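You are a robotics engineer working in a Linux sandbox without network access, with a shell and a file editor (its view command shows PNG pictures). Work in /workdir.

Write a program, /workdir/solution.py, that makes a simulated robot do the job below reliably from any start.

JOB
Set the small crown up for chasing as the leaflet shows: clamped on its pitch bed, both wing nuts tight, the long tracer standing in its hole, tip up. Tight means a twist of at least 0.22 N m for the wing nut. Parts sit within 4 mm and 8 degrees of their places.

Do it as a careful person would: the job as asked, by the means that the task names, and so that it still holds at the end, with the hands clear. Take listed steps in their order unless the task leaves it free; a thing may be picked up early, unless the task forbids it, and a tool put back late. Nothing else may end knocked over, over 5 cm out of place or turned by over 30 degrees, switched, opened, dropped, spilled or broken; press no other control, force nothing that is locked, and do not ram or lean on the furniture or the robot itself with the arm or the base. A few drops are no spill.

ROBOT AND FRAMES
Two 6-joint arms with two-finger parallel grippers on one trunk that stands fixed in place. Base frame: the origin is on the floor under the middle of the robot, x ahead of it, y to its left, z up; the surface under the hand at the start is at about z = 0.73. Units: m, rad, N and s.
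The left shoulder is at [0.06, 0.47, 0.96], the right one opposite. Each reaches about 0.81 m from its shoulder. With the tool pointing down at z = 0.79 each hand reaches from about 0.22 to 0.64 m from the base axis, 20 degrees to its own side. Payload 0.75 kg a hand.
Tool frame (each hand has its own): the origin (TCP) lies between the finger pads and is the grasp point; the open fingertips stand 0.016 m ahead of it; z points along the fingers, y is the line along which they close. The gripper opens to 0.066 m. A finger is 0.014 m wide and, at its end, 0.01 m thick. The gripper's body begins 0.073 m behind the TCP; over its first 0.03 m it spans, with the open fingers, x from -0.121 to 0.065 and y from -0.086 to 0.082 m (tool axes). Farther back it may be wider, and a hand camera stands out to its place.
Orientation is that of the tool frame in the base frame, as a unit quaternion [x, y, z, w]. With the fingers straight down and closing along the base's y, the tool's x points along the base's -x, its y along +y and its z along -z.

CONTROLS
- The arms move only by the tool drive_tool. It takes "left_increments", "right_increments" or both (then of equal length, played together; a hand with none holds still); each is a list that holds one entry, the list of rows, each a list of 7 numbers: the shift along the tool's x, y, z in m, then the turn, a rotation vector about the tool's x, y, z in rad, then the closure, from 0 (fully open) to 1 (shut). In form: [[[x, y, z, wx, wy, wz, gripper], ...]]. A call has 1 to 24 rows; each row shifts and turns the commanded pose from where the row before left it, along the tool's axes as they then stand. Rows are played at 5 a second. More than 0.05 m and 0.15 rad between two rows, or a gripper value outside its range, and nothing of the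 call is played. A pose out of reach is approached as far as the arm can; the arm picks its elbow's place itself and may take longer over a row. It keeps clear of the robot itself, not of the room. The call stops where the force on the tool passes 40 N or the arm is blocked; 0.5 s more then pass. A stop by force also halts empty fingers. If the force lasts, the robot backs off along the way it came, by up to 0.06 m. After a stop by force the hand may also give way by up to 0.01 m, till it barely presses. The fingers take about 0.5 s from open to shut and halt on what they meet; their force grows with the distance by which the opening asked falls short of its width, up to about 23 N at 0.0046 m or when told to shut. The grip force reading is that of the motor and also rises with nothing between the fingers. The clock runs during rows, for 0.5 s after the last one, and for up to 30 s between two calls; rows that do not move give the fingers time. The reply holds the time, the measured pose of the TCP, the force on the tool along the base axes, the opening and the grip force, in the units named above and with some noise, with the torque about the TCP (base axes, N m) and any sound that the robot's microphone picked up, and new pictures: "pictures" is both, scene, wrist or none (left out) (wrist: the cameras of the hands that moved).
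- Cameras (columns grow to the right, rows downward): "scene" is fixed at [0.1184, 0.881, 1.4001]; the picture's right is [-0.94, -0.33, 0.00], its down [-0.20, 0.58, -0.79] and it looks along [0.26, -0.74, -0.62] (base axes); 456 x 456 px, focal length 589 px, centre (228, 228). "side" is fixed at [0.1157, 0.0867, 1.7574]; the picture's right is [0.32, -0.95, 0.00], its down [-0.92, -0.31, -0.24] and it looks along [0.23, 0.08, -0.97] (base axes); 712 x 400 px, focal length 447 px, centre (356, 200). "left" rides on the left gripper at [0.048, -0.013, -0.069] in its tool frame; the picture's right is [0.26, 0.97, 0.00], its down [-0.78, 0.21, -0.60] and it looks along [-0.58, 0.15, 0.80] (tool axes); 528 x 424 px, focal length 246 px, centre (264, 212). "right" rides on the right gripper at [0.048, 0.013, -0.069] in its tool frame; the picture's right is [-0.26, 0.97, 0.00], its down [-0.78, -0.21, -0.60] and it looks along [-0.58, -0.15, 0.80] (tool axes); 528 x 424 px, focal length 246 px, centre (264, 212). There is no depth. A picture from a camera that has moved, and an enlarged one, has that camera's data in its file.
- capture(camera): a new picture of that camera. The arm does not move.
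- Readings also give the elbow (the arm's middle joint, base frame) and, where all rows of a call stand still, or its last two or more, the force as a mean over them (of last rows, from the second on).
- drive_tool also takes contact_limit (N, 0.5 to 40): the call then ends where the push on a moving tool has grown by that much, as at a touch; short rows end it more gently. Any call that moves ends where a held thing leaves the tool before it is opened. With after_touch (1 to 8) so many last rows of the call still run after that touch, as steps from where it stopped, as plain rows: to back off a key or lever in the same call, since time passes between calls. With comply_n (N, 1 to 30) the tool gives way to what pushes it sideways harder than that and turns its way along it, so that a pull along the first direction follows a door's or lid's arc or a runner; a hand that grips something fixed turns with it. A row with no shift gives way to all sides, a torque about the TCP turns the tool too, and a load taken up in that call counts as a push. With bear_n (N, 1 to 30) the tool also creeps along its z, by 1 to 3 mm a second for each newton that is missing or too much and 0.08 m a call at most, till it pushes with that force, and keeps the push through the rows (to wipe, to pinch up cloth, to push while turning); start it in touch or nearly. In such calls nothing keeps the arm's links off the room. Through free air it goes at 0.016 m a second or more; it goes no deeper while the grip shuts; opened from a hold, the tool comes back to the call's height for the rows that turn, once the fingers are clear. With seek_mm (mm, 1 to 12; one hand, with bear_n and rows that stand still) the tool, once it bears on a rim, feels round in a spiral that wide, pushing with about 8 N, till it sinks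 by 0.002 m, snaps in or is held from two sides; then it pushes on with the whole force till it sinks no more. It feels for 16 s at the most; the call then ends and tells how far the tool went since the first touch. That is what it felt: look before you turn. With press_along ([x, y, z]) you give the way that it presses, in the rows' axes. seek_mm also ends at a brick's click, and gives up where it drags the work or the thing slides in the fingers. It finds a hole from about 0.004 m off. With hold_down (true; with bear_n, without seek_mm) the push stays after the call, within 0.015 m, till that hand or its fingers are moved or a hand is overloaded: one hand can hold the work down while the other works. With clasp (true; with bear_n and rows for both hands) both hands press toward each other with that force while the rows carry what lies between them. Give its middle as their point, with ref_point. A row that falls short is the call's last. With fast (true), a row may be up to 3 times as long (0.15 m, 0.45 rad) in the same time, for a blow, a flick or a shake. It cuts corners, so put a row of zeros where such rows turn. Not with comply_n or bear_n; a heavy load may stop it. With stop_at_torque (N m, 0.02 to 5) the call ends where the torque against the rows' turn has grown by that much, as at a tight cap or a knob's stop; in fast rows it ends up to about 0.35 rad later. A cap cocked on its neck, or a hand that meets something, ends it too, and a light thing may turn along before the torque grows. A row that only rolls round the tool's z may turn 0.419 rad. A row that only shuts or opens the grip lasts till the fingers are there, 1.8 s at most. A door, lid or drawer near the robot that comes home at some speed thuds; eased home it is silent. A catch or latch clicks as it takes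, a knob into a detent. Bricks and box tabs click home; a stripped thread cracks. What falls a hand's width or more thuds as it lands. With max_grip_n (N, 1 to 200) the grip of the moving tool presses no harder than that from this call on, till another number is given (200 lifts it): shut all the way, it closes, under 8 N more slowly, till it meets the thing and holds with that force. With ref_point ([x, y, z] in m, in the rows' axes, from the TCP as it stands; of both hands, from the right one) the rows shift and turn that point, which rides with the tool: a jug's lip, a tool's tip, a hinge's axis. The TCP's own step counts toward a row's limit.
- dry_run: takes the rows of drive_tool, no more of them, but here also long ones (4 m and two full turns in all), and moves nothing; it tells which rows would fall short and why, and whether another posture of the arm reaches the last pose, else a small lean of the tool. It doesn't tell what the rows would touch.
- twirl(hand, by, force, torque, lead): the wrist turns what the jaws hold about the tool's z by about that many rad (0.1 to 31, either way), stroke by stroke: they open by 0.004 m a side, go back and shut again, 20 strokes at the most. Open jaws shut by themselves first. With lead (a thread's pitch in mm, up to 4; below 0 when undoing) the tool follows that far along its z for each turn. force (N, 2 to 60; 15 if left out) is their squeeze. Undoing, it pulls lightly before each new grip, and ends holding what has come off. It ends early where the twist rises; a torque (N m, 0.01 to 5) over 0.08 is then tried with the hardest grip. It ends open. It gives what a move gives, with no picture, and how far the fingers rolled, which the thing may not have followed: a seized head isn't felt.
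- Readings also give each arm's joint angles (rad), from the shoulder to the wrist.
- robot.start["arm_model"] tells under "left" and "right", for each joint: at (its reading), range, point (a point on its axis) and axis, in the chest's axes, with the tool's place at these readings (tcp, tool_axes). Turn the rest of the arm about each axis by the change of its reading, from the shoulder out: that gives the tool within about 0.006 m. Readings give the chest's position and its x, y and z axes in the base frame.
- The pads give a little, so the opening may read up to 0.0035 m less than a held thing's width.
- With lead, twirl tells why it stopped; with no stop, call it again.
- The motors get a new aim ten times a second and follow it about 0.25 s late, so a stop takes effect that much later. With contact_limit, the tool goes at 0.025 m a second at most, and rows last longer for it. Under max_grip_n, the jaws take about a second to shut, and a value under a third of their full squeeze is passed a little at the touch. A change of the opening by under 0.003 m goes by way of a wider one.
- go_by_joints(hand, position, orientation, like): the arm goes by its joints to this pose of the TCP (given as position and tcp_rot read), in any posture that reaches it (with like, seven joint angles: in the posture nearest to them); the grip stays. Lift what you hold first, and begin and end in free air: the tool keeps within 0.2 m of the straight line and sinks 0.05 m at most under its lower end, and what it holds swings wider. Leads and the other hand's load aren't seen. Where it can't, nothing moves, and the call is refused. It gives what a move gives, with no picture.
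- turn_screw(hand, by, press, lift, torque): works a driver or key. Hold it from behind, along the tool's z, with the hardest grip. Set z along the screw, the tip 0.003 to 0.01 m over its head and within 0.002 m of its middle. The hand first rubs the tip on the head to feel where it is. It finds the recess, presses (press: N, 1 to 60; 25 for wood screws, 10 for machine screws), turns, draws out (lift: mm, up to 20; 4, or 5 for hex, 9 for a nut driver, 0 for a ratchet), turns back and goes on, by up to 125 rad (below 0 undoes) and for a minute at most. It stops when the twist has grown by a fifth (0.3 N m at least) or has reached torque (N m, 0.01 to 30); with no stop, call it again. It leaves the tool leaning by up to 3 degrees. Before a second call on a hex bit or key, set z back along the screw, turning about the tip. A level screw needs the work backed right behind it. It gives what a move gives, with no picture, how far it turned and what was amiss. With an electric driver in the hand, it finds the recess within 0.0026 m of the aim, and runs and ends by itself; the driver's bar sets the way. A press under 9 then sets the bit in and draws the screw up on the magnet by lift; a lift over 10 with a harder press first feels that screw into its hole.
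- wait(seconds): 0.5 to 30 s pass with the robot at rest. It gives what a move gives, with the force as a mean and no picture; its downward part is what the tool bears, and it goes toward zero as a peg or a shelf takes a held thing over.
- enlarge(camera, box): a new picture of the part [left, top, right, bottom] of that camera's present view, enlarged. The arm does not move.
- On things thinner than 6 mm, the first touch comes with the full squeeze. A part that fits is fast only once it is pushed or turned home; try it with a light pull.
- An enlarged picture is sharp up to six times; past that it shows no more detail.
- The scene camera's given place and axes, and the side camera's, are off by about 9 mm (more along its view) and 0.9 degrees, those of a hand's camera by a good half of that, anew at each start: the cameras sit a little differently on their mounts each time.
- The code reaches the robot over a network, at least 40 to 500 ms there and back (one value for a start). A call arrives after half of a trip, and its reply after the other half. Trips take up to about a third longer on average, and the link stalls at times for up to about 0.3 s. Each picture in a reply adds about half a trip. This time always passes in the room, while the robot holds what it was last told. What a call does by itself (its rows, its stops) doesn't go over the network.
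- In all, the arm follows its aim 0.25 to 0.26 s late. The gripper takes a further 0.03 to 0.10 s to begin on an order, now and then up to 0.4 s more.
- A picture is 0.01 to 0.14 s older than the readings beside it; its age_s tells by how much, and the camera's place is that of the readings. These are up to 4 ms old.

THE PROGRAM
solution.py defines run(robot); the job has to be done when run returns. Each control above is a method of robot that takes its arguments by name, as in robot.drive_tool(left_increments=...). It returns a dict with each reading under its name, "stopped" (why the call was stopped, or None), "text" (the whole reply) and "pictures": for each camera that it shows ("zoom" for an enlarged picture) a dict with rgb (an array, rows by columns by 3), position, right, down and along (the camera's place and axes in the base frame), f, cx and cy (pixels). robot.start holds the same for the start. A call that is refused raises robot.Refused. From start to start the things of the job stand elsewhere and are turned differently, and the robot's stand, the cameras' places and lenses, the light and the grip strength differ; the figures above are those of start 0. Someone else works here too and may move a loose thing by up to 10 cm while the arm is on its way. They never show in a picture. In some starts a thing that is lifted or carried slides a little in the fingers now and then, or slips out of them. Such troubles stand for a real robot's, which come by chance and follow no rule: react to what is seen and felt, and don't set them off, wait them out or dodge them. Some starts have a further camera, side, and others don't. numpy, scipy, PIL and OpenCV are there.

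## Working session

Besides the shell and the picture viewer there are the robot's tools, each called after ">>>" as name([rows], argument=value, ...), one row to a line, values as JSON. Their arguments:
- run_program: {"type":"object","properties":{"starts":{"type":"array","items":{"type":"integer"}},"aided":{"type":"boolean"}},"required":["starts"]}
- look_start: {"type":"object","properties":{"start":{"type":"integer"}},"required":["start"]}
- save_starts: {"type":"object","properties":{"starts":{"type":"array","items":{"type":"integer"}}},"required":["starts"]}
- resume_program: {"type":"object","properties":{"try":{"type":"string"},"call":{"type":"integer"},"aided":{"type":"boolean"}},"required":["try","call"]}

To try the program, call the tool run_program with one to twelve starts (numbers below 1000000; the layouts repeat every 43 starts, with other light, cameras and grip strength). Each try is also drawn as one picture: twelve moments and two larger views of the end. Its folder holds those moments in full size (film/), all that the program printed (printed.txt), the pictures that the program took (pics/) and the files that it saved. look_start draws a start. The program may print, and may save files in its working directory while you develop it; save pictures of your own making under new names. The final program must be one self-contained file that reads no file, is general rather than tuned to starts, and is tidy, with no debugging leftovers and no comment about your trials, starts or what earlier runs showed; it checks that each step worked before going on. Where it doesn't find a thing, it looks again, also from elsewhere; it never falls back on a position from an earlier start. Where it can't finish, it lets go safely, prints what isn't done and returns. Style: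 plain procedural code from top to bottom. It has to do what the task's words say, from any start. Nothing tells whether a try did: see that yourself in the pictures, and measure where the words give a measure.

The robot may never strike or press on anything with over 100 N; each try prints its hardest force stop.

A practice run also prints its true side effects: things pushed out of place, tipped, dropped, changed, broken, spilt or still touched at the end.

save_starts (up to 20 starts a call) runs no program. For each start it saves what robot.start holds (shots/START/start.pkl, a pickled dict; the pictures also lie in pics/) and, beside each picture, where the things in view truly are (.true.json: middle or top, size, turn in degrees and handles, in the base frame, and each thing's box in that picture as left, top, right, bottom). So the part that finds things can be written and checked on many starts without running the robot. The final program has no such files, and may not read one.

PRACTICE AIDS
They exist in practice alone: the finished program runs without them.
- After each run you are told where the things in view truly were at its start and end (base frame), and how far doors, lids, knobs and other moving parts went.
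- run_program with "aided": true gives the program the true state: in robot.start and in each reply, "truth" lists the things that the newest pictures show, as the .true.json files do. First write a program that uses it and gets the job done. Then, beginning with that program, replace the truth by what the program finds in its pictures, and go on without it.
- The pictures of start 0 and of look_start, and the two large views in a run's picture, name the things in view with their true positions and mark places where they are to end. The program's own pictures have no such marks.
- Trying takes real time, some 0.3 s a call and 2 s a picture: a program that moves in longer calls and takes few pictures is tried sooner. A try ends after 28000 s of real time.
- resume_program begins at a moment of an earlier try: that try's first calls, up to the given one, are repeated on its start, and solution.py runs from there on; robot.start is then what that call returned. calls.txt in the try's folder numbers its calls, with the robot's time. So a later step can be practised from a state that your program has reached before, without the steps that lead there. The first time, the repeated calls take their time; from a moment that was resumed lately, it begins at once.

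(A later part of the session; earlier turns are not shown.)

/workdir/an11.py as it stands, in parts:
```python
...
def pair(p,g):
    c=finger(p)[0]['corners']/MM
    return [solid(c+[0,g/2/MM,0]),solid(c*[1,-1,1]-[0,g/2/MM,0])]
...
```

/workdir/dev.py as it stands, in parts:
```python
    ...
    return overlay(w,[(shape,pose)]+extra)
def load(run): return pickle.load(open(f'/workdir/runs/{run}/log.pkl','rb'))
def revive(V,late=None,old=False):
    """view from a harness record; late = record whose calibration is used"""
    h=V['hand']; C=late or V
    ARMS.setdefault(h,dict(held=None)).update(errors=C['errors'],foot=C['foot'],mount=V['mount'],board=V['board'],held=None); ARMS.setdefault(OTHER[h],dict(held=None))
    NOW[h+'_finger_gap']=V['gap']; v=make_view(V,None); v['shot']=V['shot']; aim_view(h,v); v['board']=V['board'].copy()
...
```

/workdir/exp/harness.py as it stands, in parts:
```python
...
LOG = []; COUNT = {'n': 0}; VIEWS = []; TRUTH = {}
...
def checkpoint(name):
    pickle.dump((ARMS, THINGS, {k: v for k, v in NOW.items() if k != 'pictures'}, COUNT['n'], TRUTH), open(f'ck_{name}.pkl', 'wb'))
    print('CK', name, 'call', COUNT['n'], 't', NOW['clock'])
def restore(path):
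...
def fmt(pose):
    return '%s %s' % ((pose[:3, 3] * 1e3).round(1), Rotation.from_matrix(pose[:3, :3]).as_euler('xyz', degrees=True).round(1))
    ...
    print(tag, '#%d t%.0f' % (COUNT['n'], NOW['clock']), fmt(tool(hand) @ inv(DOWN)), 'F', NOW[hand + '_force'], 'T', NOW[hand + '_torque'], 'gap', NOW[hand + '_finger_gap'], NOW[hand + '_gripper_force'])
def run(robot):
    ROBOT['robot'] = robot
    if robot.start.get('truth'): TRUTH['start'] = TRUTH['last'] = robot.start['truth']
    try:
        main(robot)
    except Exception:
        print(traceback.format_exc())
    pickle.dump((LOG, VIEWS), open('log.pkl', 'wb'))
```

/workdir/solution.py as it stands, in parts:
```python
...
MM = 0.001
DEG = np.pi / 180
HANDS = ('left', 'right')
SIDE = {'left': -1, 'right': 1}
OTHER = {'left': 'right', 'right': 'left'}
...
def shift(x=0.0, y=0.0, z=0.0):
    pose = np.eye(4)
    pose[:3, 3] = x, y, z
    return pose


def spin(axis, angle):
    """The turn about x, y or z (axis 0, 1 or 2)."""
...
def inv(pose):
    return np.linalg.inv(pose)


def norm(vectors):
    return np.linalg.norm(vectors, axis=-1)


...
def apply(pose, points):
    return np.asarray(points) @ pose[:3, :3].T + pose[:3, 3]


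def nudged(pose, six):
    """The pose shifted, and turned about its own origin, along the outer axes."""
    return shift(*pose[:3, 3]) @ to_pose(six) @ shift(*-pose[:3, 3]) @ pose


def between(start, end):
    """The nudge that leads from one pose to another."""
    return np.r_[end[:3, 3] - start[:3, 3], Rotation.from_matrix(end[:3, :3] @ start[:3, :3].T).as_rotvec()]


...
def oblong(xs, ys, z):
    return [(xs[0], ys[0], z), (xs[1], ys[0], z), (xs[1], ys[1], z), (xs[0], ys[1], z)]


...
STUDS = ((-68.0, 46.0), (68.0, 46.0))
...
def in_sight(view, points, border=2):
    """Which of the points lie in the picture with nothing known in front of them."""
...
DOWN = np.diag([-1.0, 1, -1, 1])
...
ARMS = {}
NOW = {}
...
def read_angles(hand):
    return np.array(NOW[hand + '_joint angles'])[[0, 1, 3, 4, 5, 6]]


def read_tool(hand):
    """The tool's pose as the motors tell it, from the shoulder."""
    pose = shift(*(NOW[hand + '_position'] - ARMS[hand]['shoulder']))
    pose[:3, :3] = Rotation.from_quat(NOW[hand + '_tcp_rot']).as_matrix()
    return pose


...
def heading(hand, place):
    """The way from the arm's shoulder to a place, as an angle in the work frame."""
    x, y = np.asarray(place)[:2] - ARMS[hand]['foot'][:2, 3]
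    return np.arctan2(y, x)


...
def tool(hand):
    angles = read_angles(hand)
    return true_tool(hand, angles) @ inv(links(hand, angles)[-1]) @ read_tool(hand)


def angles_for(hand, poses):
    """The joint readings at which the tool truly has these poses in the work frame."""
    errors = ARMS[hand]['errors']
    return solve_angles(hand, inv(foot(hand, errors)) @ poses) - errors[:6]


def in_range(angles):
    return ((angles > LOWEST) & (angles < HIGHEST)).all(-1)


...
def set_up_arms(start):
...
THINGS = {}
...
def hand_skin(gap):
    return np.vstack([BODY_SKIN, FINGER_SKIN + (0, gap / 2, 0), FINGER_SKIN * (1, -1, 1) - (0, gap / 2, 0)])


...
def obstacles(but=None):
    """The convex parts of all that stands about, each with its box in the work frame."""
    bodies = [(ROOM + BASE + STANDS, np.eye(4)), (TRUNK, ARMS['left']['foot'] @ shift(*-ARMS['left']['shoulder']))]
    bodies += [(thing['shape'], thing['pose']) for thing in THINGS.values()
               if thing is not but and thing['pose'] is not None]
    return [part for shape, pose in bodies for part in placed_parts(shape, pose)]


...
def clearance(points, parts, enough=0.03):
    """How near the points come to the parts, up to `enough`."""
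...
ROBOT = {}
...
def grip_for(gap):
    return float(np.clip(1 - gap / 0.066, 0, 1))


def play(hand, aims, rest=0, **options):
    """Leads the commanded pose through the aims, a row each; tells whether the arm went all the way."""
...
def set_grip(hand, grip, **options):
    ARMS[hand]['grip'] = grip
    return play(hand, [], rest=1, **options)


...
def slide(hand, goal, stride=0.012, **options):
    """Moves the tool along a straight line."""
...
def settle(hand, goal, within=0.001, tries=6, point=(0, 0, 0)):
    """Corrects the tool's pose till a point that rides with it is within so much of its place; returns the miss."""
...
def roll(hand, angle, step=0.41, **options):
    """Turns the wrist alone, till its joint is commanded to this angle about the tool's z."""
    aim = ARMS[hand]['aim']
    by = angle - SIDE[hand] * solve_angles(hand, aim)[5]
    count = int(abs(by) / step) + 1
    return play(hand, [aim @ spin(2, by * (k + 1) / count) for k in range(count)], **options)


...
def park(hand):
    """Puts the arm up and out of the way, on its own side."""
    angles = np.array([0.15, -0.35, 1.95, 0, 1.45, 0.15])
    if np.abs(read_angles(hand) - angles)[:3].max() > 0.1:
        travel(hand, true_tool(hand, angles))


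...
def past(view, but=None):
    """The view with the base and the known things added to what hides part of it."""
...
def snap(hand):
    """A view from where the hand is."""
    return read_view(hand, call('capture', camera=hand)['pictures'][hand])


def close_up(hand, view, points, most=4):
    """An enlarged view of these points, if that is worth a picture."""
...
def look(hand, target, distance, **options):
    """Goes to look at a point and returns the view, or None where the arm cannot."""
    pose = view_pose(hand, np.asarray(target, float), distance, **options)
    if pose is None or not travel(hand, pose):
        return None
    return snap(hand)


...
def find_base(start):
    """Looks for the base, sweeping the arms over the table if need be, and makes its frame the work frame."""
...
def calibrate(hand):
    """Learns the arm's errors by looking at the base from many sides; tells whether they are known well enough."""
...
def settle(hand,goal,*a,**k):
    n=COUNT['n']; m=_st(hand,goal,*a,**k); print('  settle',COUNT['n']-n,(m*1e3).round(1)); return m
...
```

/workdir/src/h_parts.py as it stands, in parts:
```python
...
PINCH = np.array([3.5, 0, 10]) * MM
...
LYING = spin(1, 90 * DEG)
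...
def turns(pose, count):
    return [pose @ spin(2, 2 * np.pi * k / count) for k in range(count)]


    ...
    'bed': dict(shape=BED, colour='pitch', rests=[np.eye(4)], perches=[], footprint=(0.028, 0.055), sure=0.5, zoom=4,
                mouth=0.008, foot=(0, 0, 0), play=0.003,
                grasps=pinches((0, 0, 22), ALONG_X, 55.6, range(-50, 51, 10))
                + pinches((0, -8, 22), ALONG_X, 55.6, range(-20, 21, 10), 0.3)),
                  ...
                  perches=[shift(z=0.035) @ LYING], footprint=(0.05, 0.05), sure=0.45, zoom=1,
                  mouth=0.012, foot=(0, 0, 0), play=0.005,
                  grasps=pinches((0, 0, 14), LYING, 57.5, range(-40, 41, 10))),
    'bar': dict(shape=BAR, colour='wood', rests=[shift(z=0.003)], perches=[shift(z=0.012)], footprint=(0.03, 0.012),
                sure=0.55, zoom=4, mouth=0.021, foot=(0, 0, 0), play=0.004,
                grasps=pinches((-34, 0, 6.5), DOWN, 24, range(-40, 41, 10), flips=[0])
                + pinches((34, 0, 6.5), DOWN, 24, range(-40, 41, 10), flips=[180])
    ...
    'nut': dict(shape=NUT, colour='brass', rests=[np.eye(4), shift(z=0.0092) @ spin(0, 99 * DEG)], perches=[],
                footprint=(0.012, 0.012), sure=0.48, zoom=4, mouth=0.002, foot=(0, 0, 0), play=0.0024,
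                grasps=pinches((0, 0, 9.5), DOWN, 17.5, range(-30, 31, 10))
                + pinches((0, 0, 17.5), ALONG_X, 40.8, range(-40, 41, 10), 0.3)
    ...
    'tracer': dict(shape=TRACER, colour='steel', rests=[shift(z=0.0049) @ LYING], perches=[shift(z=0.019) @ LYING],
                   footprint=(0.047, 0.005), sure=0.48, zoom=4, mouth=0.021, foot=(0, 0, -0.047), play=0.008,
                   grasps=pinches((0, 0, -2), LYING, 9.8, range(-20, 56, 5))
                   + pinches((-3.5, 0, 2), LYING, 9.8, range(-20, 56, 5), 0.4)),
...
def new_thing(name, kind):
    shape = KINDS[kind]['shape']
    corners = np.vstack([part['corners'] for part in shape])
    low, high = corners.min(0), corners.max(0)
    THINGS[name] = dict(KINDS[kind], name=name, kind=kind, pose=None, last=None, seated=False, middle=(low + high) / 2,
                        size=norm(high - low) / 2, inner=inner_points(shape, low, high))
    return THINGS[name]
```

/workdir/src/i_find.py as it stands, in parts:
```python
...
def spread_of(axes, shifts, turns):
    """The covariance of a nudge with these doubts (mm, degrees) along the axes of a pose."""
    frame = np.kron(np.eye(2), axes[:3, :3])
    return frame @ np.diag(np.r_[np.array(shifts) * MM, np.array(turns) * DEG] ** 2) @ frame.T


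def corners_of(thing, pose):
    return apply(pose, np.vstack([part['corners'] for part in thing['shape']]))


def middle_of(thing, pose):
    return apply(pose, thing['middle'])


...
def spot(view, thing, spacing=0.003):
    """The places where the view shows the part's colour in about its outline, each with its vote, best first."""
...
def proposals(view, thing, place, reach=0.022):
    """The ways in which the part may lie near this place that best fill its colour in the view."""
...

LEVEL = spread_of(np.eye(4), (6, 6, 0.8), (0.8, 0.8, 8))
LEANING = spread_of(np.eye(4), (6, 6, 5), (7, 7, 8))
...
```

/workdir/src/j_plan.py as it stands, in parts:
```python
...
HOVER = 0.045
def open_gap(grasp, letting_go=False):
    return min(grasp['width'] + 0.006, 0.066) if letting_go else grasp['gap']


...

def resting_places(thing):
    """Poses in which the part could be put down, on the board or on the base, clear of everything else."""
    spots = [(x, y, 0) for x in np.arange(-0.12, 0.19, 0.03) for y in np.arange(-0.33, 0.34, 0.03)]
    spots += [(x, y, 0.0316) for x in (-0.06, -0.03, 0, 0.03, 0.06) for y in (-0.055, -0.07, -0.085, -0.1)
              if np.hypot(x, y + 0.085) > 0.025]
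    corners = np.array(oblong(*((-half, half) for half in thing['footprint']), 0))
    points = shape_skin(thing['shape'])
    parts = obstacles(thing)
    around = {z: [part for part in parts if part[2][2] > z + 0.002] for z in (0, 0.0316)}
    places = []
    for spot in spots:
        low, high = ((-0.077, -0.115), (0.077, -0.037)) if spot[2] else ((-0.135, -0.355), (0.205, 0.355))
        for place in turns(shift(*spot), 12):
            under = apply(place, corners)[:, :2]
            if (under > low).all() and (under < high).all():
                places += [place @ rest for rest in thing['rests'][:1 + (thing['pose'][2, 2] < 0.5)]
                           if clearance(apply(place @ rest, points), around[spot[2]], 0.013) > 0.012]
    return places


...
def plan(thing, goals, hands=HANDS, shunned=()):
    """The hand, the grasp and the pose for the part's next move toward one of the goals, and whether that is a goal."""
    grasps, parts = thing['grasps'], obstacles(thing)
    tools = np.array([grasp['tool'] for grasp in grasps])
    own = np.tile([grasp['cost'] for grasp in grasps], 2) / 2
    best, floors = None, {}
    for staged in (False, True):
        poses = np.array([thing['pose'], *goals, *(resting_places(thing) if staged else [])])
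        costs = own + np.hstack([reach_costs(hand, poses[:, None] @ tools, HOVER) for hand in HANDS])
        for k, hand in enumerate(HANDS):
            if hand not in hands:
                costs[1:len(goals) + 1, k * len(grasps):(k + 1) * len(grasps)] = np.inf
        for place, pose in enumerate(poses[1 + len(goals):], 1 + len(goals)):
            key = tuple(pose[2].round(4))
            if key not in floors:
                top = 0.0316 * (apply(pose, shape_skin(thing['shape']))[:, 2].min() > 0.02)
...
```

```bash
cd /workdir && export OMP_NUM_THREADS=1 && cp -r src src_bak5 && python3 - <<'EOF'
p='src/i_find.py'; s=open(p).read()
a=s.index('LEVEL = spread_of')
s=s[:a]+'''SIGNS = {'bed': (hollow_sign, spin(2, np.pi)), 'tracer': (tip_sign, spin(0, np.pi))}
LEVEL = spread_of(np.eye(4), (6, 6, 1), (0.8, 0.8, 8))
LEANING = spread_of(np.eye(4), (6, 6, 5), (7, 7, 8))


def refit(hand, view, thing, fits):
    """Refines the best rough fits on an enlarged view: as the part is supposed to lie, or leaning if it clearly does."""
    near = close_up(hand, view, corners_of(thing, fits[0][1]), thing['zoom'])
    level = match(near, thing, [pose for _, pose in fits[:6]], LEVEL, (12, 6, 4, 3))
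    leaning = level[:3]
    for reaches in ((12, 8, 6), (8, 4, 3)):
        leaning = match(near, thing, [pose for _, pose in leaning], LEANING, reaches)
    return near, *(leaning[0] if leaning[0][0] > level[0][0] + 0.05 else level[0])


def study(hand, view, thing, place):
    """The part's pose, if the view shows the whole of it near this place and tells its way round; else None."""
    fits = match(view, thing, proposals(view, thing, place), LEVEL, (8, 4, 3))
    if not fits or fits[0][0] < 0.6 * thing['sure']:
        return None
    near, score, pose = refit(hand, view, thing, fits)
    if score < thing['sure'] or in_sight(view, apply(pose, thing['inner'])).mean() < 0.85:
        return None
    if thing['kind'] not in SIGNS:
        return pose
    sign, turned_round = SIGNS[thing['kind']]
    sign = sign(past(near, thing), pose)
    return None if abs(sign) < 0.45 else pose if sign > 0 else pose @ turned_round


def confirm(hand, thing, view=None):
    """Fits the part where it is supposed to be and notes its pose; forgets that if it is not there."""
    view = view or snap(hand)
    starts = [shift(x, y) @ thing['pose'] for x, y in ((0, 0), (0.006, 0), (-0.006, 0), (0, 0.006), (0, -0.006))]
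    _, score, pose = refit(hand, view, thing, match(view, thing, starts, LEVEL, (12, 6, 4, 3)))
    forget(thing)
    thing['pose'] = pose if score > 0.85 * thing['sure'] else None
    return thing['pose'] is not None


def forget(thing):
    thing.update(last=middle_of(thing, thing['pose']), pose=None)


def free_hand(place):
    """The nearer of the hands that hold nothing, opened, with the other one out of the way."""
    hand = min(HANDS, key=lambda hand: norm(ARMS[hand]['foot'][:2, 3] - place[:2]) + (ARMS[hand]['held'] is not None))
    park(OTHER[hand])
    ARMS[hand]['grip'] = 0.0
    return hand


def examine(thing, place):
    """Looks for the part near this place from close by, from up to three sides; tells whether it was found."""
    hand = free_hand(place)
    for turn in (0, 90, -90):
        view = look(hand, place, 0.21, roll=heading(hand, place) + turn * DEG if turn else None)
        if view is not None:
            spots = [spotted for _, spotted in spot(view, thing) if norm((spotted - place)[:2]) < 0.13]
            if not spots:
                return False
            place = spots[0]
            thing['pose'] = study(hand, view, thing, place)
            if thing['pose'] is not None:
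                return True
    return False


def overview(x, y, turn):
    hand = free_hand(np.array([x, y]))
    view = look(hand, (x, y, 0), 0.33, roll=heading(hand, (x, y)) + turn * DEG, above=0.08)
    if view is not None:
        sight_base(hand, view)
    return view


SWEEPS = ([(0.12, 0.25, 50), (0, 0.25, -50), (0, -0.25, 50), (0.12, -0.25, -50)],
          [(0.16, 0.05, -40), (-0.05, 0.1, 100), (0, 0.3, 130), (-0.05, -0.1, -100), (0.05, -0.4, 0), (0.16, -0.05, 40)],
          [(0.1, 0.15, -120), (-0.05, 0.2, 0), (0, 0, 0), (-0.05, -0.2, 0), (0.15, -0.35, 110), (0.1, -0.15, 120)])


def find(things):
    """Looks for these parts, first where they were last and then all over the bench; tells whether all were found."""
    for thing in things:
        if thing['pose'] is None and thing['last'] is not None:
            examine(thing, thing['last'])
    for sweep in SWEEPS:
        missing = [thing for thing in things if thing['pose'] is None]
        views = [overview(*target) for target in sweep if missing]
        for thing in missing:
            spots = [pair for view in views if view is not None for pair in spot(view, thing)]
            tried = []
            for _, place in sorted(spots, key=lambda pair: -pair[0]):
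                if thing['pose'] is None and len(tried) < 3 and all(norm(place - other) > 0.05 for other in tried):
                    tried.append(place)
                    examine(thing, place)
    return all(thing['pose'] is not None for thing in things)


def look_round(place):
    """Finds anew the loose parts that lay near this place, as one of them may have been moved."""
    near = [thing for thing in THINGS.values() if thing['pose'] is not None and not thing['seated']
            and norm((middle_of(thing, thing['pose']) - place)[:2]) < thing['size'] + 0.15]
    for thing in near:
        forget(thing)
        find([thing])
'''
open(p,'w').write(s)
EOF
cat > src/k_handle.py <<'EOF'


# ---------------------------------------------------------------- picking up and putting down

def rise(hand, by=HOVER):
    slide(hand, shift(z=by) @ tool(hand), 0.008, rest=1)


def held_pose(hand):
    return tool(hand) @ ARMS[hand]['held']['in_hand']


def still_held(hand):
    """Tells whether the fingers still hold their part; if not, notes that it has to be looked for."""
    thing = ARMS[hand]['held']
    if thing is not None and NOW[hand + '_finger_gap'] < 0.3 * thing['grasp']['width']:
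        thing['last'] = middle_of(thing, held_pose(hand)) * (1, 1, 0) + (0, 0, 0.015)
        ARMS[hand]['held'] = None
    return ARMS[hand]['held'] is not None


def check_held(hand, view=None):
    """Finds anew how the held part sits in the fingers; tells whether that could be seen."""
    view = view or snap(hand)
    if not still_held(hand):
        return False
    thing, pinch = ARMS[hand]['held'], view['tool'] @ shift(*PINCH)
    spread = spread_of(view['tool'], (3, 1, 3), (2, 6, 2))
    near = close_up(hand, view, corners_of(thing, view['tool'] @ thing['in_hand']), min(thing['zoom'], 2))
    for shifts, swings in (((0,), (0,)), ((-0.005, 0, 0.005), (-36, -24, -12, 0, 12, 24, 36))):
        starts = [pinch @ shift(x, 0, z) @ spin(1, swing * DEG) @ shift(*-PINCH) @ thing['in_hand']
                  for x in shifts for z in shifts for swing in swings]
        fits = match(view, thing, starts, spread, (16, 8, 4, 3))
        score, pose = match(near, thing, [pose for _, pose in fits[:3]], spread, (12, 6, 4, 3))[0]
        if score > thing['sure']:
            break
    if score > 0.7 * thing['sure']:
        thing['in_hand'] = inv(view['tool']) @ pose
    return score > 0.7 * thing['sure']


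def take(hand, thing, grasp):
    """Picks the part up; tells whether it is in the hand."""
    arm = ARMS[hand]
    park(OTHER[hand])
    arm['grip'] = grip_for(open_gap(grasp))
    if not travel(hand, shift(z=HOVER) @ thing['pose'] @ grasp['tool']) or not confirm(hand, thing):
        return False
    pose = thing['pose']
    goal = pose @ grasp['tool']
    if not has_room(hand, goal, open_gap(grasp), thing):
        return False
    slide(hand, shift(z=0.021) @ goal, 0.008, rest=1)
    if lower(hand, goal, PINCH) > 0.0035:
        rise(hand)
        look_round(goal[:3, 3])
        return False
    set_grip(hand, 1.0)
    if not -0.005 < NOW[hand + '_finger_gap'] - grasp['width'] < 0.004:
        set_grip(hand, grip_for(open_gap(grasp)))
        rise(hand)
        forget(thing)
        return False
    off = between(inv(grasp['tool']), inv(tool(hand)) @ pose) * (1, 0, 1, 0, 1, 0)
    thing.update(in_hand=nudged(inv(grasp['tool']), off), grasp=grasp, taken=pose, pose=None, seated=False)
    arm['held'] = thing
    rise(hand)
    return still_held(hand)


def has_room(hand, pose, gap, but=None):
    """Whether the arm reaches this pose of the tool, and the hover over it, without pressing on anything."""
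    return (in_range(angles_for(hand, np.array([pose, shift(z=HOVER) @ pose]))).all()
            and clearance(apply(pose, hand_skin(gap)), obstacles(but)) > -0.002)


def let_go(hand):
    """Opens the fingers as far as there is room, and lifts the hand off."""
    thing, gap = ARMS[hand]['held'], ARMS[hand]['held']['grasp']['gap']
    if clearance(apply(tool(hand), hand_skin(gap)), obstacles()) < 0:
        gap = open_gap(thing['grasp'], True)
    thing['pose'], ARMS[hand]['held'] = held_pose(hand), None
    set_grip(hand, grip_for(gap))
    rise(hand)


def carry_over(hand, poses):
    """Carries the held part over the first of the poses that suits the way it sits in the fingers; returns that."""
    thing, gap = ARMS[hand]['held'], NOW[hand + '_finger_gap']
    for _ in range(3):
        pose = next((pose for pose in poses if has_room(hand, pose @ inv(thing['in_hand']), gap)), None)
        if pose is None or not still_held(hand):
            return None
        if travel(hand, shift(z=HOVER) @ pose @ inv(thing['in_hand'])):
            before, view = thing['in_hand'], snap(hand)
            sight_base(hand, view)
            if not check_held(hand, view):
                return None
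            change = between(before, thing['in_hand'])
            if norm(change[:3]) < 0.004 and norm(change[3:]) < 5 * DEG:
                return pose
    return None


def sink(hand, pose, mouth=0.0):
    """Lowers the held part from over a pose, letting it be guided below the mouth; returns how far above it stays."""
    thing = ARMS[hand]['held']
    goal = pose @ inv(thing['in_hand'])
    slide(hand, shift(z=max(mouth + 0.016, 0.021)) @ goal, 0.008, rest=1)
    return lower(hand, shift(z=-0.001) @ goal, apply(thing['in_hand'], thing['foot']), mouth - 0.004) - 0.001


def put_down(hand, pose=None):
    """Lays the held part down: in this pose if it can, else where it came from or in the nearest free place."""
    thing = ARMS[hand]['held']
    places = sorted(resting_places(thing, thing['taken']), key=lambda place: norm(between(thing['taken'], place)))
    places = [thing['taken'], *places] if pose is None else [pose, thing['taken'], *places]
    for _ in range(4):
        pose = next((pose for pose in places if has_room(hand, pose @ inv(thing['in_hand']), 0.01)), thing['taken'])
        arrived = travel(hand, shift(z=HOVER) @ pose @ inv(thing['in_hand']))
        check_held(hand)
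        if arrived and still_held(hand) and sink(hand, pose) < 0.005 or not still_held(hand):
            break
        rise(hand, 0.02)
        places = [place for place in places if norm(place[:3, 3] - pose[:3, 3]) > 0.05]
    else:
        sink(hand, shift(z=-0.1) @ held_pose(hand))
    if still_held(hand):
        let_go(hand)
        thing['pose'] = pose


def insert(hand, goals):
    """Sets the held part into the first goal that suits, and lets go; tells whether it went in."""
    thing = ARMS[hand]['held']
    for x, y in ((0, 0), (0, 0), (0, 0), (1, 0), (-1, 0), (0, 1), (0, -1)):
        pose = carry_over(hand, goals)
        if pose is None:
            return False
        left = sink(hand, shift(x * 0.0012, y * 0.0012) @ pose, thing['mouth'])
        if not still_held(hand):
            return False
        if left < thing['play'] and check_held(hand) and is_at(thing, held_pose(hand), pose, thing['play']):
            let_go(hand)
            thing['pose'] = pose
            return True
        if not still_held(hand):
            return False
        rise(hand, HOVER - left)
    return False


def is_at(thing, pose, goal, play=0.0):
    """Whether the part in this pose sits in the goal, or no more than `play` straight over it."""
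    off = apply(pose, thing['marks']) - apply(goal, thing['marks'])
    return norm(off[:, :2]).max() < thing['leeway'] and np.abs(off[:, 2] - play / 2).max() < 0.0025 + play / 2


def seat(thing, goals, hands=HANDS):
    """Brings the part into one of its goals by as many moves as it takes; returns the hand that did it, or None."""
    shunned = []
    for _ in range(14):
        if not find([thing]):
            return None
        move = plan(thing, goals, hands, shunned)
        if move is None:
            look_round(middle_of(thing, thing['pose']))
            move = thing['pose'] is not None and plan(thing, goals, hands, shunned)
            if not move:
                return None
        hand, lay = move['hand'], thing['pose']
        if not take(hand, thing, thing['grasps'][move['grasp']]):
            if thing['pose'] is not None and norm(between(lay, thing['pose'])[:3]) < 0.005:
                shunned.append((hand, move['grasp']))
        elif not (check_held(hand) and move['last']):
            if still_held(hand):
                put_down(hand, None if move['last'] else move['pose'])
        elif insert(hand, sorted(goals, key=lambda goal: norm(between(goal, move['pose'])))):
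            goal = thing['pose']
            thing['seated'] = confirm(hand, thing) and is_at(thing, thing['pose'], goal)
            if thing['seated']:
                return hand
        elif still_held(hand):
            shunned.append((hand, move['grasp']))
            put_down(hand)
    return None
EOF
cat > src/l_nuts.py <<'EOF'


# ---------------------------------------------------------------- turning the wing nuts

# The fingers stand as a loose cage on both sides of the wings, and the wrist sweeps these round half a turn a stroke.
CAGE, WIDE, STROKE_END, CAGE_POINT = 0.023, 0.054, 2.9, (0, 0, 0.011)
NUT_STARTED, NUT_HOME, TIGHT = 0.1225, 0.1157, 0.36


def twist(hand):
    """The torque against a clockwise turn of the wrist, its own friction included."""
    return -np.array(NOW[hand + '_torque']) @ read_tool(hand)[:3, 2]


def wrist_angle(hand):
    return SIDE[hand] * read_angles(hand)[5]


def turning_pose(hand, nut_pose):
    """The pose, as upright as the arm allows and square to the wings, from which a stroke begins; None if too far."""
    place = nut_pose[:3, 3]
    for lean in np.arange(0, 23, 2) * DEG:
        tips = max(place[2] + 0.007, 0.118 + 0.027 * np.sin(lean))
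        pose = shift(*place[:2], tips + 0.005) @ spin(2, heading(hand, place)) @ spin(1, -lean) @ DOWN
        pose = pose @ shift(z=-CAGE_POINT[2])
        angles = angles_for(hand, pose)
        if in_range(angles) and angles[2] > 0.62:
            wings, angle = nut_pose[:3, 0] @ pose[:3, :2], SIDE[hand] * angles[5]
            return pose @ spin(2, (angle + np.arctan2(wings[1], wings[0]) + 2.6) % np.pi - 2.6 - angle)
    return None


def see_nut(hand, nut, stud):
    """Finds the nut's height and the way of its wings; tells whether it is still upright on its stud."""
    view = snap(hand)
    starts = [shift(*stud, nut['pose'][2, 3]) @ spin(2, angle * DEG) for angle in range(0, 180, 15)]
    fits = match(view, nut, starts, spread_of(np.eye(4), (1, 1, 1.5), (1.5, 1.5, 10)), (16, 8, 4, 3))
    score, pose = fits[0]
    if score > 0.8 * nut['sure'] and norm(pose[:2, 3] - stud) < 0.003:
        nut['pose'] = shift(*stud, pose[2, 3]) @ spin(2, np.arctan2(pose[1, 0], pose[0, 0]))
    return score > 0.8 * nut['sure'] and norm(pose[:2, 3] - stud) < 0.003


def stroke(hand, gently):
    """Sweeps the wings round, in small steps once they resist; returns the twist that they resisted with."""
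    set_grip(hand, grip_for(CAGE))
    roll(hand, wrist_angle(hand) + 0.35)
    free = twist(hand)
    if not gently:
        roll(hand, STROKE_END, 0.17, stop_at_torque=0.18)
    while twist(hand) - free < TIGHT and wrist_angle(hand) < STROKE_END - 0.1:
        if not play(hand, [ARMS[hand]['aim'] @ spin(2, 0.08)], rest=1):
            break
    resisted = twist(hand) - free
    if resisted > 0.1:
        roll(hand, wrist_angle(hand) - 0.15)
    set_grip(hand, grip_for(WIDE))
    return resisted


def tighten(hand, nut, stud):
    """Turns the nut down its stud till it is tight; tells whether it is."""
    park(OTHER[hand])
    ARMS[hand]['grip'] = grip_for(WIDE)
    if not travel(hand, shift(z=HOVER) @ turning_pose(hand, nut['pose'])) or not see_nut(hand, nut, stud):
        return False
    slide(hand, shift(z=0.021) @ turning_pose(hand, nut['pose']), 0.008, rest=1)
    lower(hand, turning_pose(hand, nut['pose']), CAGE_POINT)
    gently, nut['tight'] = nut['tight'], False
    for _ in range(24):
        resisted = stroke(hand, gently)
        gently = resisted > 0.1
        roll(hand, wrist_angle(hand) - 3.9 if wrist_angle(hand) > 1.3 else -2.6)
        if not see_nut(hand, nut, stud):
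            break
        if resisted >= TIGHT:
            nut['tight'] = abs(nut['pose'][2, 3] - NUT_HOME) < 0.002
            break
        pose = turning_pose(hand, nut['pose'])
        angle = SIDE[hand] * angles_for(hand, pose)[5]
        if abs(angle - wrist_angle(hand)) > 0.1:
            roll(hand, angle)
        settle(hand, pose @ spin(2, wrist_angle(hand) - angle), 0.002, 2, CAGE_POINT)
    rise(hand)
    return nut['tight']


def fasten(stud):
    """Puts a loose nut on this stud and tightens it; returns the hand and the nut, or None."""
    goals = turns(shift(*stud, NUT_STARTED), 24)
    hands = [hand for hand in HANDS if turning_pose(hand, shift(*stud, NUT_HOME)) is not None]
    loose = [thing for thing in THINGS.values() if thing['kind'] == 'nut' and not thing['seated']]
    if not hands:
        return None
    find(loose)
    nut = min(loose, key=lambda nut: np.inf if nut['pose'] is None else norm(nut['pose'][:2, 3] - stud))
    for _ in range(4):
        hand = seat(nut, goals, hands)
        if hand is None:
            return None
        for _ in range(2):
            if tighten(hand, nut, stud):
                return hand, nut
            if not confirm(hand, nut) or nut['pose'][2, 3] > NUT_STARTED - 0.001:
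                break
        else:
            return None
        nut['seated'] = False
    return None
EOF
cat > src/y_job.py <<'EOF'


# ---------------------------------------------------------------- the job

GOALS = {'bed': [shift(0, 0.0245, 0.0237)], 'crown': [shift(0, 0.0198, 0.0702) @ spin(2, 90 * DEG) @ LYING],
         'bar': turns(shift(0, 0.046, 0.103), 2), 'tracer': turns(shift(0, -0.085, 0.0583), 4)}


def get_ready(start):
    """Finds the base, learns the arms' errors and finds the loose parts; returns what went wrong, or None."""
    set_up_arms(start)
    THINGS.clear()
    for name in ('bed', 'crown', 'bar', 'nut', 'other nut', 'tracer'):
        new_thing(name, name.split()[-1])
    if not find_base(start):
        return 'the clamp was not found'
    if not all(calibrate(hand) for hand in HANDS):
        return 'the clamp was not seen well enough'
    find(list(THINGS.values()))
    return None


def clamp_crown():
    """Steps 2 to 4 of the leaflet; returns what went wrong, or None."""
    for name in ('bed', 'crown', 'bar'):
        if seat(THINGS[name], GOALS[name]) is None:
            return f'the {name} is not in its place'
    return None


def fasten_nuts():
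    """Step 5 of the leaflet; returns what went wrong, or None."""
    studs = np.array(STUDS) * MM
    first = fasten(studs[1])
    if first is None or fasten(studs[0]) is None:
        return 'a wing nut is not on its stud and tight'
    return None if tighten(*first, studs[1]) else 'the first wing nut has come loose'


def stand_tracer():
    """Step 6 of the leaflet; returns what went wrong, or None."""
    return None if seat(THINGS['tracer'], GOALS['tracer']) else 'the tracer does not stand in its hole'
EOF
python3 - <<'EOF'
p='/workdir/src/j_plan.py'; s=open(p).read()
s=s.replace('''def resting_places(thing):
    """Poses in which the part could be put down, on the board or on the base, clear of everything else."""''','''def resting_places(thing, pose):
    """Poses in which the part, from this one, could be put down on the board or the base, clear of everything else."""''')
s=s.replace("thing['rests'][:1 + (thing['pose'][2, 2] < 0.5)]","thing['rests'][:1 + (pose[2, 2] < 0.5)]")
s=s.replace("resting_places(thing) if staged","resting_places(thing, thing['pose']) if staged")
open(p,'w').write(s)
p='/workdir/src/h_parts.py'; s=open(p).read()
s=s.replace("mouth=0.008, foot=(0, 0, 0), play=0.003,","mouth=0.008, foot=(0, 0, 0), play=0.003,\n                marks=oblong((-0.028, 0.028), (-0.055, 0.055), 0), leeway=0.0035,")
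s=s.replace("mouth=0.012, foot=(0, 0, 0), play=0.005,","mouth=0.012, foot=(0, 0, 0), play=0.005,\n                  marks=[(0, 0, -0.025), (0, 0, 0.025)], leeway=0.0035,")
s=s.replace("mouth=0.021, foot=(0, 0, 0), play=0.004,","mouth=0.021, foot=(0, 0, 0), play=0.004,\n                marks=[(-0.068, 0, 0), (0.068, 0, 0)], leeway=0.003,")
s=s.replace("mouth=0.002, foot=(0, 0, 0), play=0.0024,","mouth=0.002, foot=(0, 0, 0), play=0.0024,\n                marks=[(0, 0, 0)], leeway=0.0013,")
s=s.replace("foot=(0, 0, -0.047), play=0.008,","foot=(0, 0, -0.047), play=0.008,\n                   marks=[(0, 0, -0.02)], leeway=0.004,")
s=s.replace("seated=False, middle","seated=False, tight=False, middle")
open(p,'w').write(s)
EOF
cat > exp/aid.py <<'EOF'
def tpose(t):
    c=[u for u in TRUTH['start'] if u['name']=='chasing clamp'][0]['centre']
    A=shift(*(np.array(t['centre'])-[c[0],c[1],.745])); y=t.get('yaw',0)*DEG
    k={'pitch bed':'bed','clamp bar':'bar','wing nut':'nut','long tracer':'tracer','small pitch-filled crown':'crown'}.get(t['name'])
    return k,A
def tr(thing,pose=None):
    if 'start' not in TRUTH or not any(u['name']=='chasing clamp' for u in TRUTH['start']): return ''
    c=[(tpose(t)[1][:3,3],t) for t in TRUTH['last'] if tpose(t)[0]==thing['kind']]
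    if not c: return 'T none'
    m=middle_of(thing,pose) if pose is not None else thing['last'] if thing['last'] is not None else np.zeros(3)
    p,t=min(c,key=lambda a:norm(a[0]-m))
    return 'T%s y%s t%s'%((p*1e3).round().astype(int) if pose is None else ((m-p)*1e3).round(1),t.get('yaw'),t.get('tilt'))
def P(*a): print('#%d'%COUNT['n'],*a)
def tag(name):
    if VIEWS: VIEWS[-1].setdefault('tags',[]).append(name)
LAST={}
_match=match
def match(view,thing,*a):
    r=_match(view,thing,*a); LAST['score']=r[0][0] if r else 0; LAST['pose']=r[0][1] if r else None; return r
_refit=refit
def refit(hand,view,thing,fits):
    r=_refit(hand,view,thing,fits); LAST['score'],LAST['pose']=r[1:]; return r
_study=study
def study(hand,view,thing,place):
    r=_study(hand,view,thing,place); tag('study '+thing['name']); VIEWS[-1]['fit']=(thing['kind'],LAST['pose'])
    P(' study',thing['name'],'s%.2f'%LAST['score'],'NONE %s'%(place*1e3).round() if r is None else fmt(r),tr(thing,r)); return r
_confirm=confirm
def confirm(hand,thing,view=None):
    a=thing['pose']; r=_confirm(hand,thing,view); tag('confirm '+thing['name']); VIEWS[-1]['fit']=(thing['kind'],LAST['pose']); d=between(a,LAST['pose'])
    P(' confirm',thing['name'],r or 'FAIL','s%.2f'%LAST['score'],'moved',(d[:3]*1e3).round(1),(d[3:]/DEG).round(1),tr(thing,thing['pose'])); return r
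_ch=check_held
def check_held(hand,view=None):
    t=ARMS[hand]['held']; a=t['in_hand'].copy(); ok=_ch(hand,view); tag('held '+t['name']); VIEWS[-1]['fit']=(t['kind'],LAST['pose'])
    d=between(a,t['in_hand']); P('  held',ok or 'FAIL','s%.2f'%LAST['score'],'moved',(d[:3]*1e3).round(1),(d[3:]/DEG).round(1),'gap',NOW[hand+'_finger_gap'],'at',fmt(tool(hand)@t['in_hand']),tr(t,tool(hand)@t['in_hand'])); return ok
_sh=still_held
def still_held(hand):
    t=ARMS[hand]['held']; r=_sh(hand)
    if t is not None and not r: P('  LOST',t['name'],(t['last']*1e3).round())
    return r
_sb=sight_base
def sight_base(hand,view):
    c=view['camera'].copy(); ok=_sb(hand,view)
    if ARMS[hand]['held'] is not None: P('  sight',hand,ok,(between(c,view['camera'])*1e3).round(1))
    return ok
_lo=lower
def lower(hand,goal,point,*a,**k):
    n=COUNT['n']; m=_lo(hand,goal,point,*a,**k)
    P('  lower',COUNT['n']-n,((apply(tool(hand),point)-apply(goal,point))*1e3).round(1),(between(goal,tool(hand))[3:]/DEG).round(1),'F',NOW[hand+'_force']); return m
_plan=plan
def plan(thing,*a):
    t0=time.time(); p=_plan(thing,*a); P('plan',thing['name'],p and (p['hand'],p['grasp'],fmt(p['pose']),bool(p['last']),round(float(p['cost']),1)),'%.1fs'%(time.time()-t0)); return p
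_take=take
def take(hand,thing,grasp):
    r=_take(hand,thing,grasp)
    if not r: P(' TAKE FAILED',thing['name'],NOW[hand+'_finger_gap'])
    return r
_travel=travel
def travel(hand,goal,**k):
    n=COUNT['n']; r=_travel(hand,goal,**k)
    if not r: P(' TRAVEL FAILED',hand,fmt(goal@inv(DOWN)),angles_for(hand,goal),'no route' if n==COUNT['n'] else NOW['text'][-200:] if not NOW['stopped'] else '')
    return r
_put_down=put_down
def put_down(hand,pose=None):
    P(' put_down','BACK' if pose is None else ''); return _put_down(hand,pose)
_seat=seat
def seat(thing,*a):
    r=_seat(thing,*a); P('SEAT',thing['name'],r or 'FAILED','t',NOW['clock']); checkpoint(thing['name'].replace(' ','_')); return r
_stroke=stroke
def stroke(hand,gently):
    a=wrist_angle(hand); p=(apply(tool(hand),CAGE_POINT)*1e3).round(1); r=_stroke(hand,gently); LAST['stroke']='stroke %s %.2f>%.2f tw %.2f'%(p,a,wrist_angle(hand),r); return r
_see_nut=see_nut
def see_nut(hand,nut,stud):
    r=_see_nut(hand,nut,stud); tag('see '+nut['name']); VIEWS[-1]['fit']=('nut',LAST['pose'])
    P('  ',LAST.pop('stroke',''),'see',r or 'FAIL','s%.2f'%LAST['score'],fmt(LAST['pose']),tr(nut,nut['pose'])); return r
_tighten=tighten
def tighten(hand,nut,stud):
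    r=_tighten(hand,nut,stud); P('TIGHTEN',nut['name'],r or 'FAILED','t',NOW['clock']); checkpoint('tight_'+nut['name'].replace(' ','_')); return r
EOF
python3 - <<'EOF'
p='/workdir/exp/harness.py'; s=open(p).read()
s=s[:s.index('def run(robot)')]+'''def run(robot):
    ROBOT['robot'] = robot
    if robot.start.get('truth'): TRUTH['start'] = TRUTH['last'] = robot.start['truth']
    try:
        main(robot)
    except Exception:
        print(traceback.format_exc())
    for v in VIEWS: v['rgb'] = cv2.imencode('.png', v['rgb'])[1]
    pickle.dump((LOG, VIEWS), open('log.pkl', 'wb'))
'''
s=s.replace("print('CK', name, 'call', COUNT['n'], 't', NOW['clock'])","print('CK', name, 'call', COUNT['n'])")
open(p,'w').write(s)
p='/workdir/dev.py'; s=open(p).read()
s=s.replace("def load(run): return pickle.load(open(f'/workdir/runs/{run}/log.pkl','rb'))","""def load(run):
    L,V=pickle.load(open(f'/workdir/runs/{run}/log.pkl','rb'))
    for v in V:
        if v['rgb'].ndim<3: v['rgb']=cv2.imdecode(v['rgb'],1)
    return L,V""")
open(p,'w').write(s)
EOF
cat > exp/full.py <<'EOF'
def main(robot):
    fault = get_ready(robot.start); checkpoint('ready')
    fault = fault or clamp_crown() or fasten_nuts() or stand_tracer()
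    for hand in HANDS: park(hand)
    print('RESULT', fault, 'calls', COUNT['n'], 't', NOW['clock'])
EOF
cat > exp/part1.py <<'EOF'
def main(robot):
    fault = get_ready(robot.start); checkpoint('ready')
    fault = fault or clamp_crown()
    print('RESULT', fault, 'calls', COUNT['n'], 't', NOW['clock'])
EOF
./build.sh exp/harness.py exp/aid.py exp/full.py; python3 -m pyflakes solution.py 2>/dev/null | head; cat an19.py; ls runs | tail -3; df -h /workdir | tail -1
```

```text
1790 solution.py
from dev import *
from tab2 import truth
import time
def fake(s):
    st=pickle.load(open(f'shots/{s}/start.pkl','rb')); set_up_arms(st); THINGS.clear()
    c=[t for t in truth(s) if t['name']=='chasing clamp'][0]['centre']
    for h in HANDS: ARMS[h]['foot']=shift(-c[0],-c[1],-.745)@ARMS[h]['foot']
    n=0
    for t in truth(s):
        A=shift(*(np.array(t['centre'])-[c[0],c[1],.745])); y=t.get('yaw',0)*DEG
        if t['name']=='pitch bed': new_thing('bed','bed')['pose']=A@spin(2,y+90*DEG)@shift(z=-.015)
        if t['name']=='clamp bar': new_thing('bar','bar')['pose']=A@spin(2,y+90*DEG)@shift(z=-.004)
        if t['name']=='wing nut':
            n+=1; new_thing('nut%d'%n,'nut')['pose']=A@spin(2,y)@spin(0,t.get('tilt',0)*DEG)@shift(z=-.011)
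        if t['name']=='long tracer': new_thing('tracer','tracer')['pose']=A@LYING
        if t['name'].startswith('small pitch'): new_thing('crown','crown')['pose']=A@spin(2,90*DEG)@LYING
    return c
GOALS=dict(bed=[shift(0,.0245,.0237)],crown=[shift(0,.0198,.0702)@spin(2,90*DEG)@LYING],bar=turns(shift(0,.046,.103),2),nut1=turns(shift(.068,.046,.1225),24),nut2=turns(shift(-.068,.046,.1225),24),tracer=turns(shift(0,-.085,.059),4))
if __name__=='__main__':
  for s in map(int,sys.argv[1:]):
    c=fake(s); print(s,c[:2])
    for n,g in GOALS.items():
        t=THINGS[n]; txt=''; t0=time.time()
        for k in range(4):
            p=plan(t,g)
            if p is None: txt+=' NONE'; t['pose']=g[0]; break
            G=t['grasps'][p['grasp']]
            lean=lambda P:round(np.arccos(np.clip(-(P@G['tool'])[2,2],-1,1))/DEG)
            txt+=' | %s w%d l%d>%d c%.1f'%(p['hand'][0],G['width']*1e3,lean(t['pose']),lean(p['pose']),p['cost'])
            t['pose']=p['pose']
            if p['last']: break
            txt+=' @%s'%(p['pose'][:3,3]*1e3).round().astype(int).tolist()
        print('  ',n,txt,'%.1fs'%(time.time()-t0))
030_start2
030_start23
030_start42
/dev/vda        252G  3.2G   79G   4% /
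```

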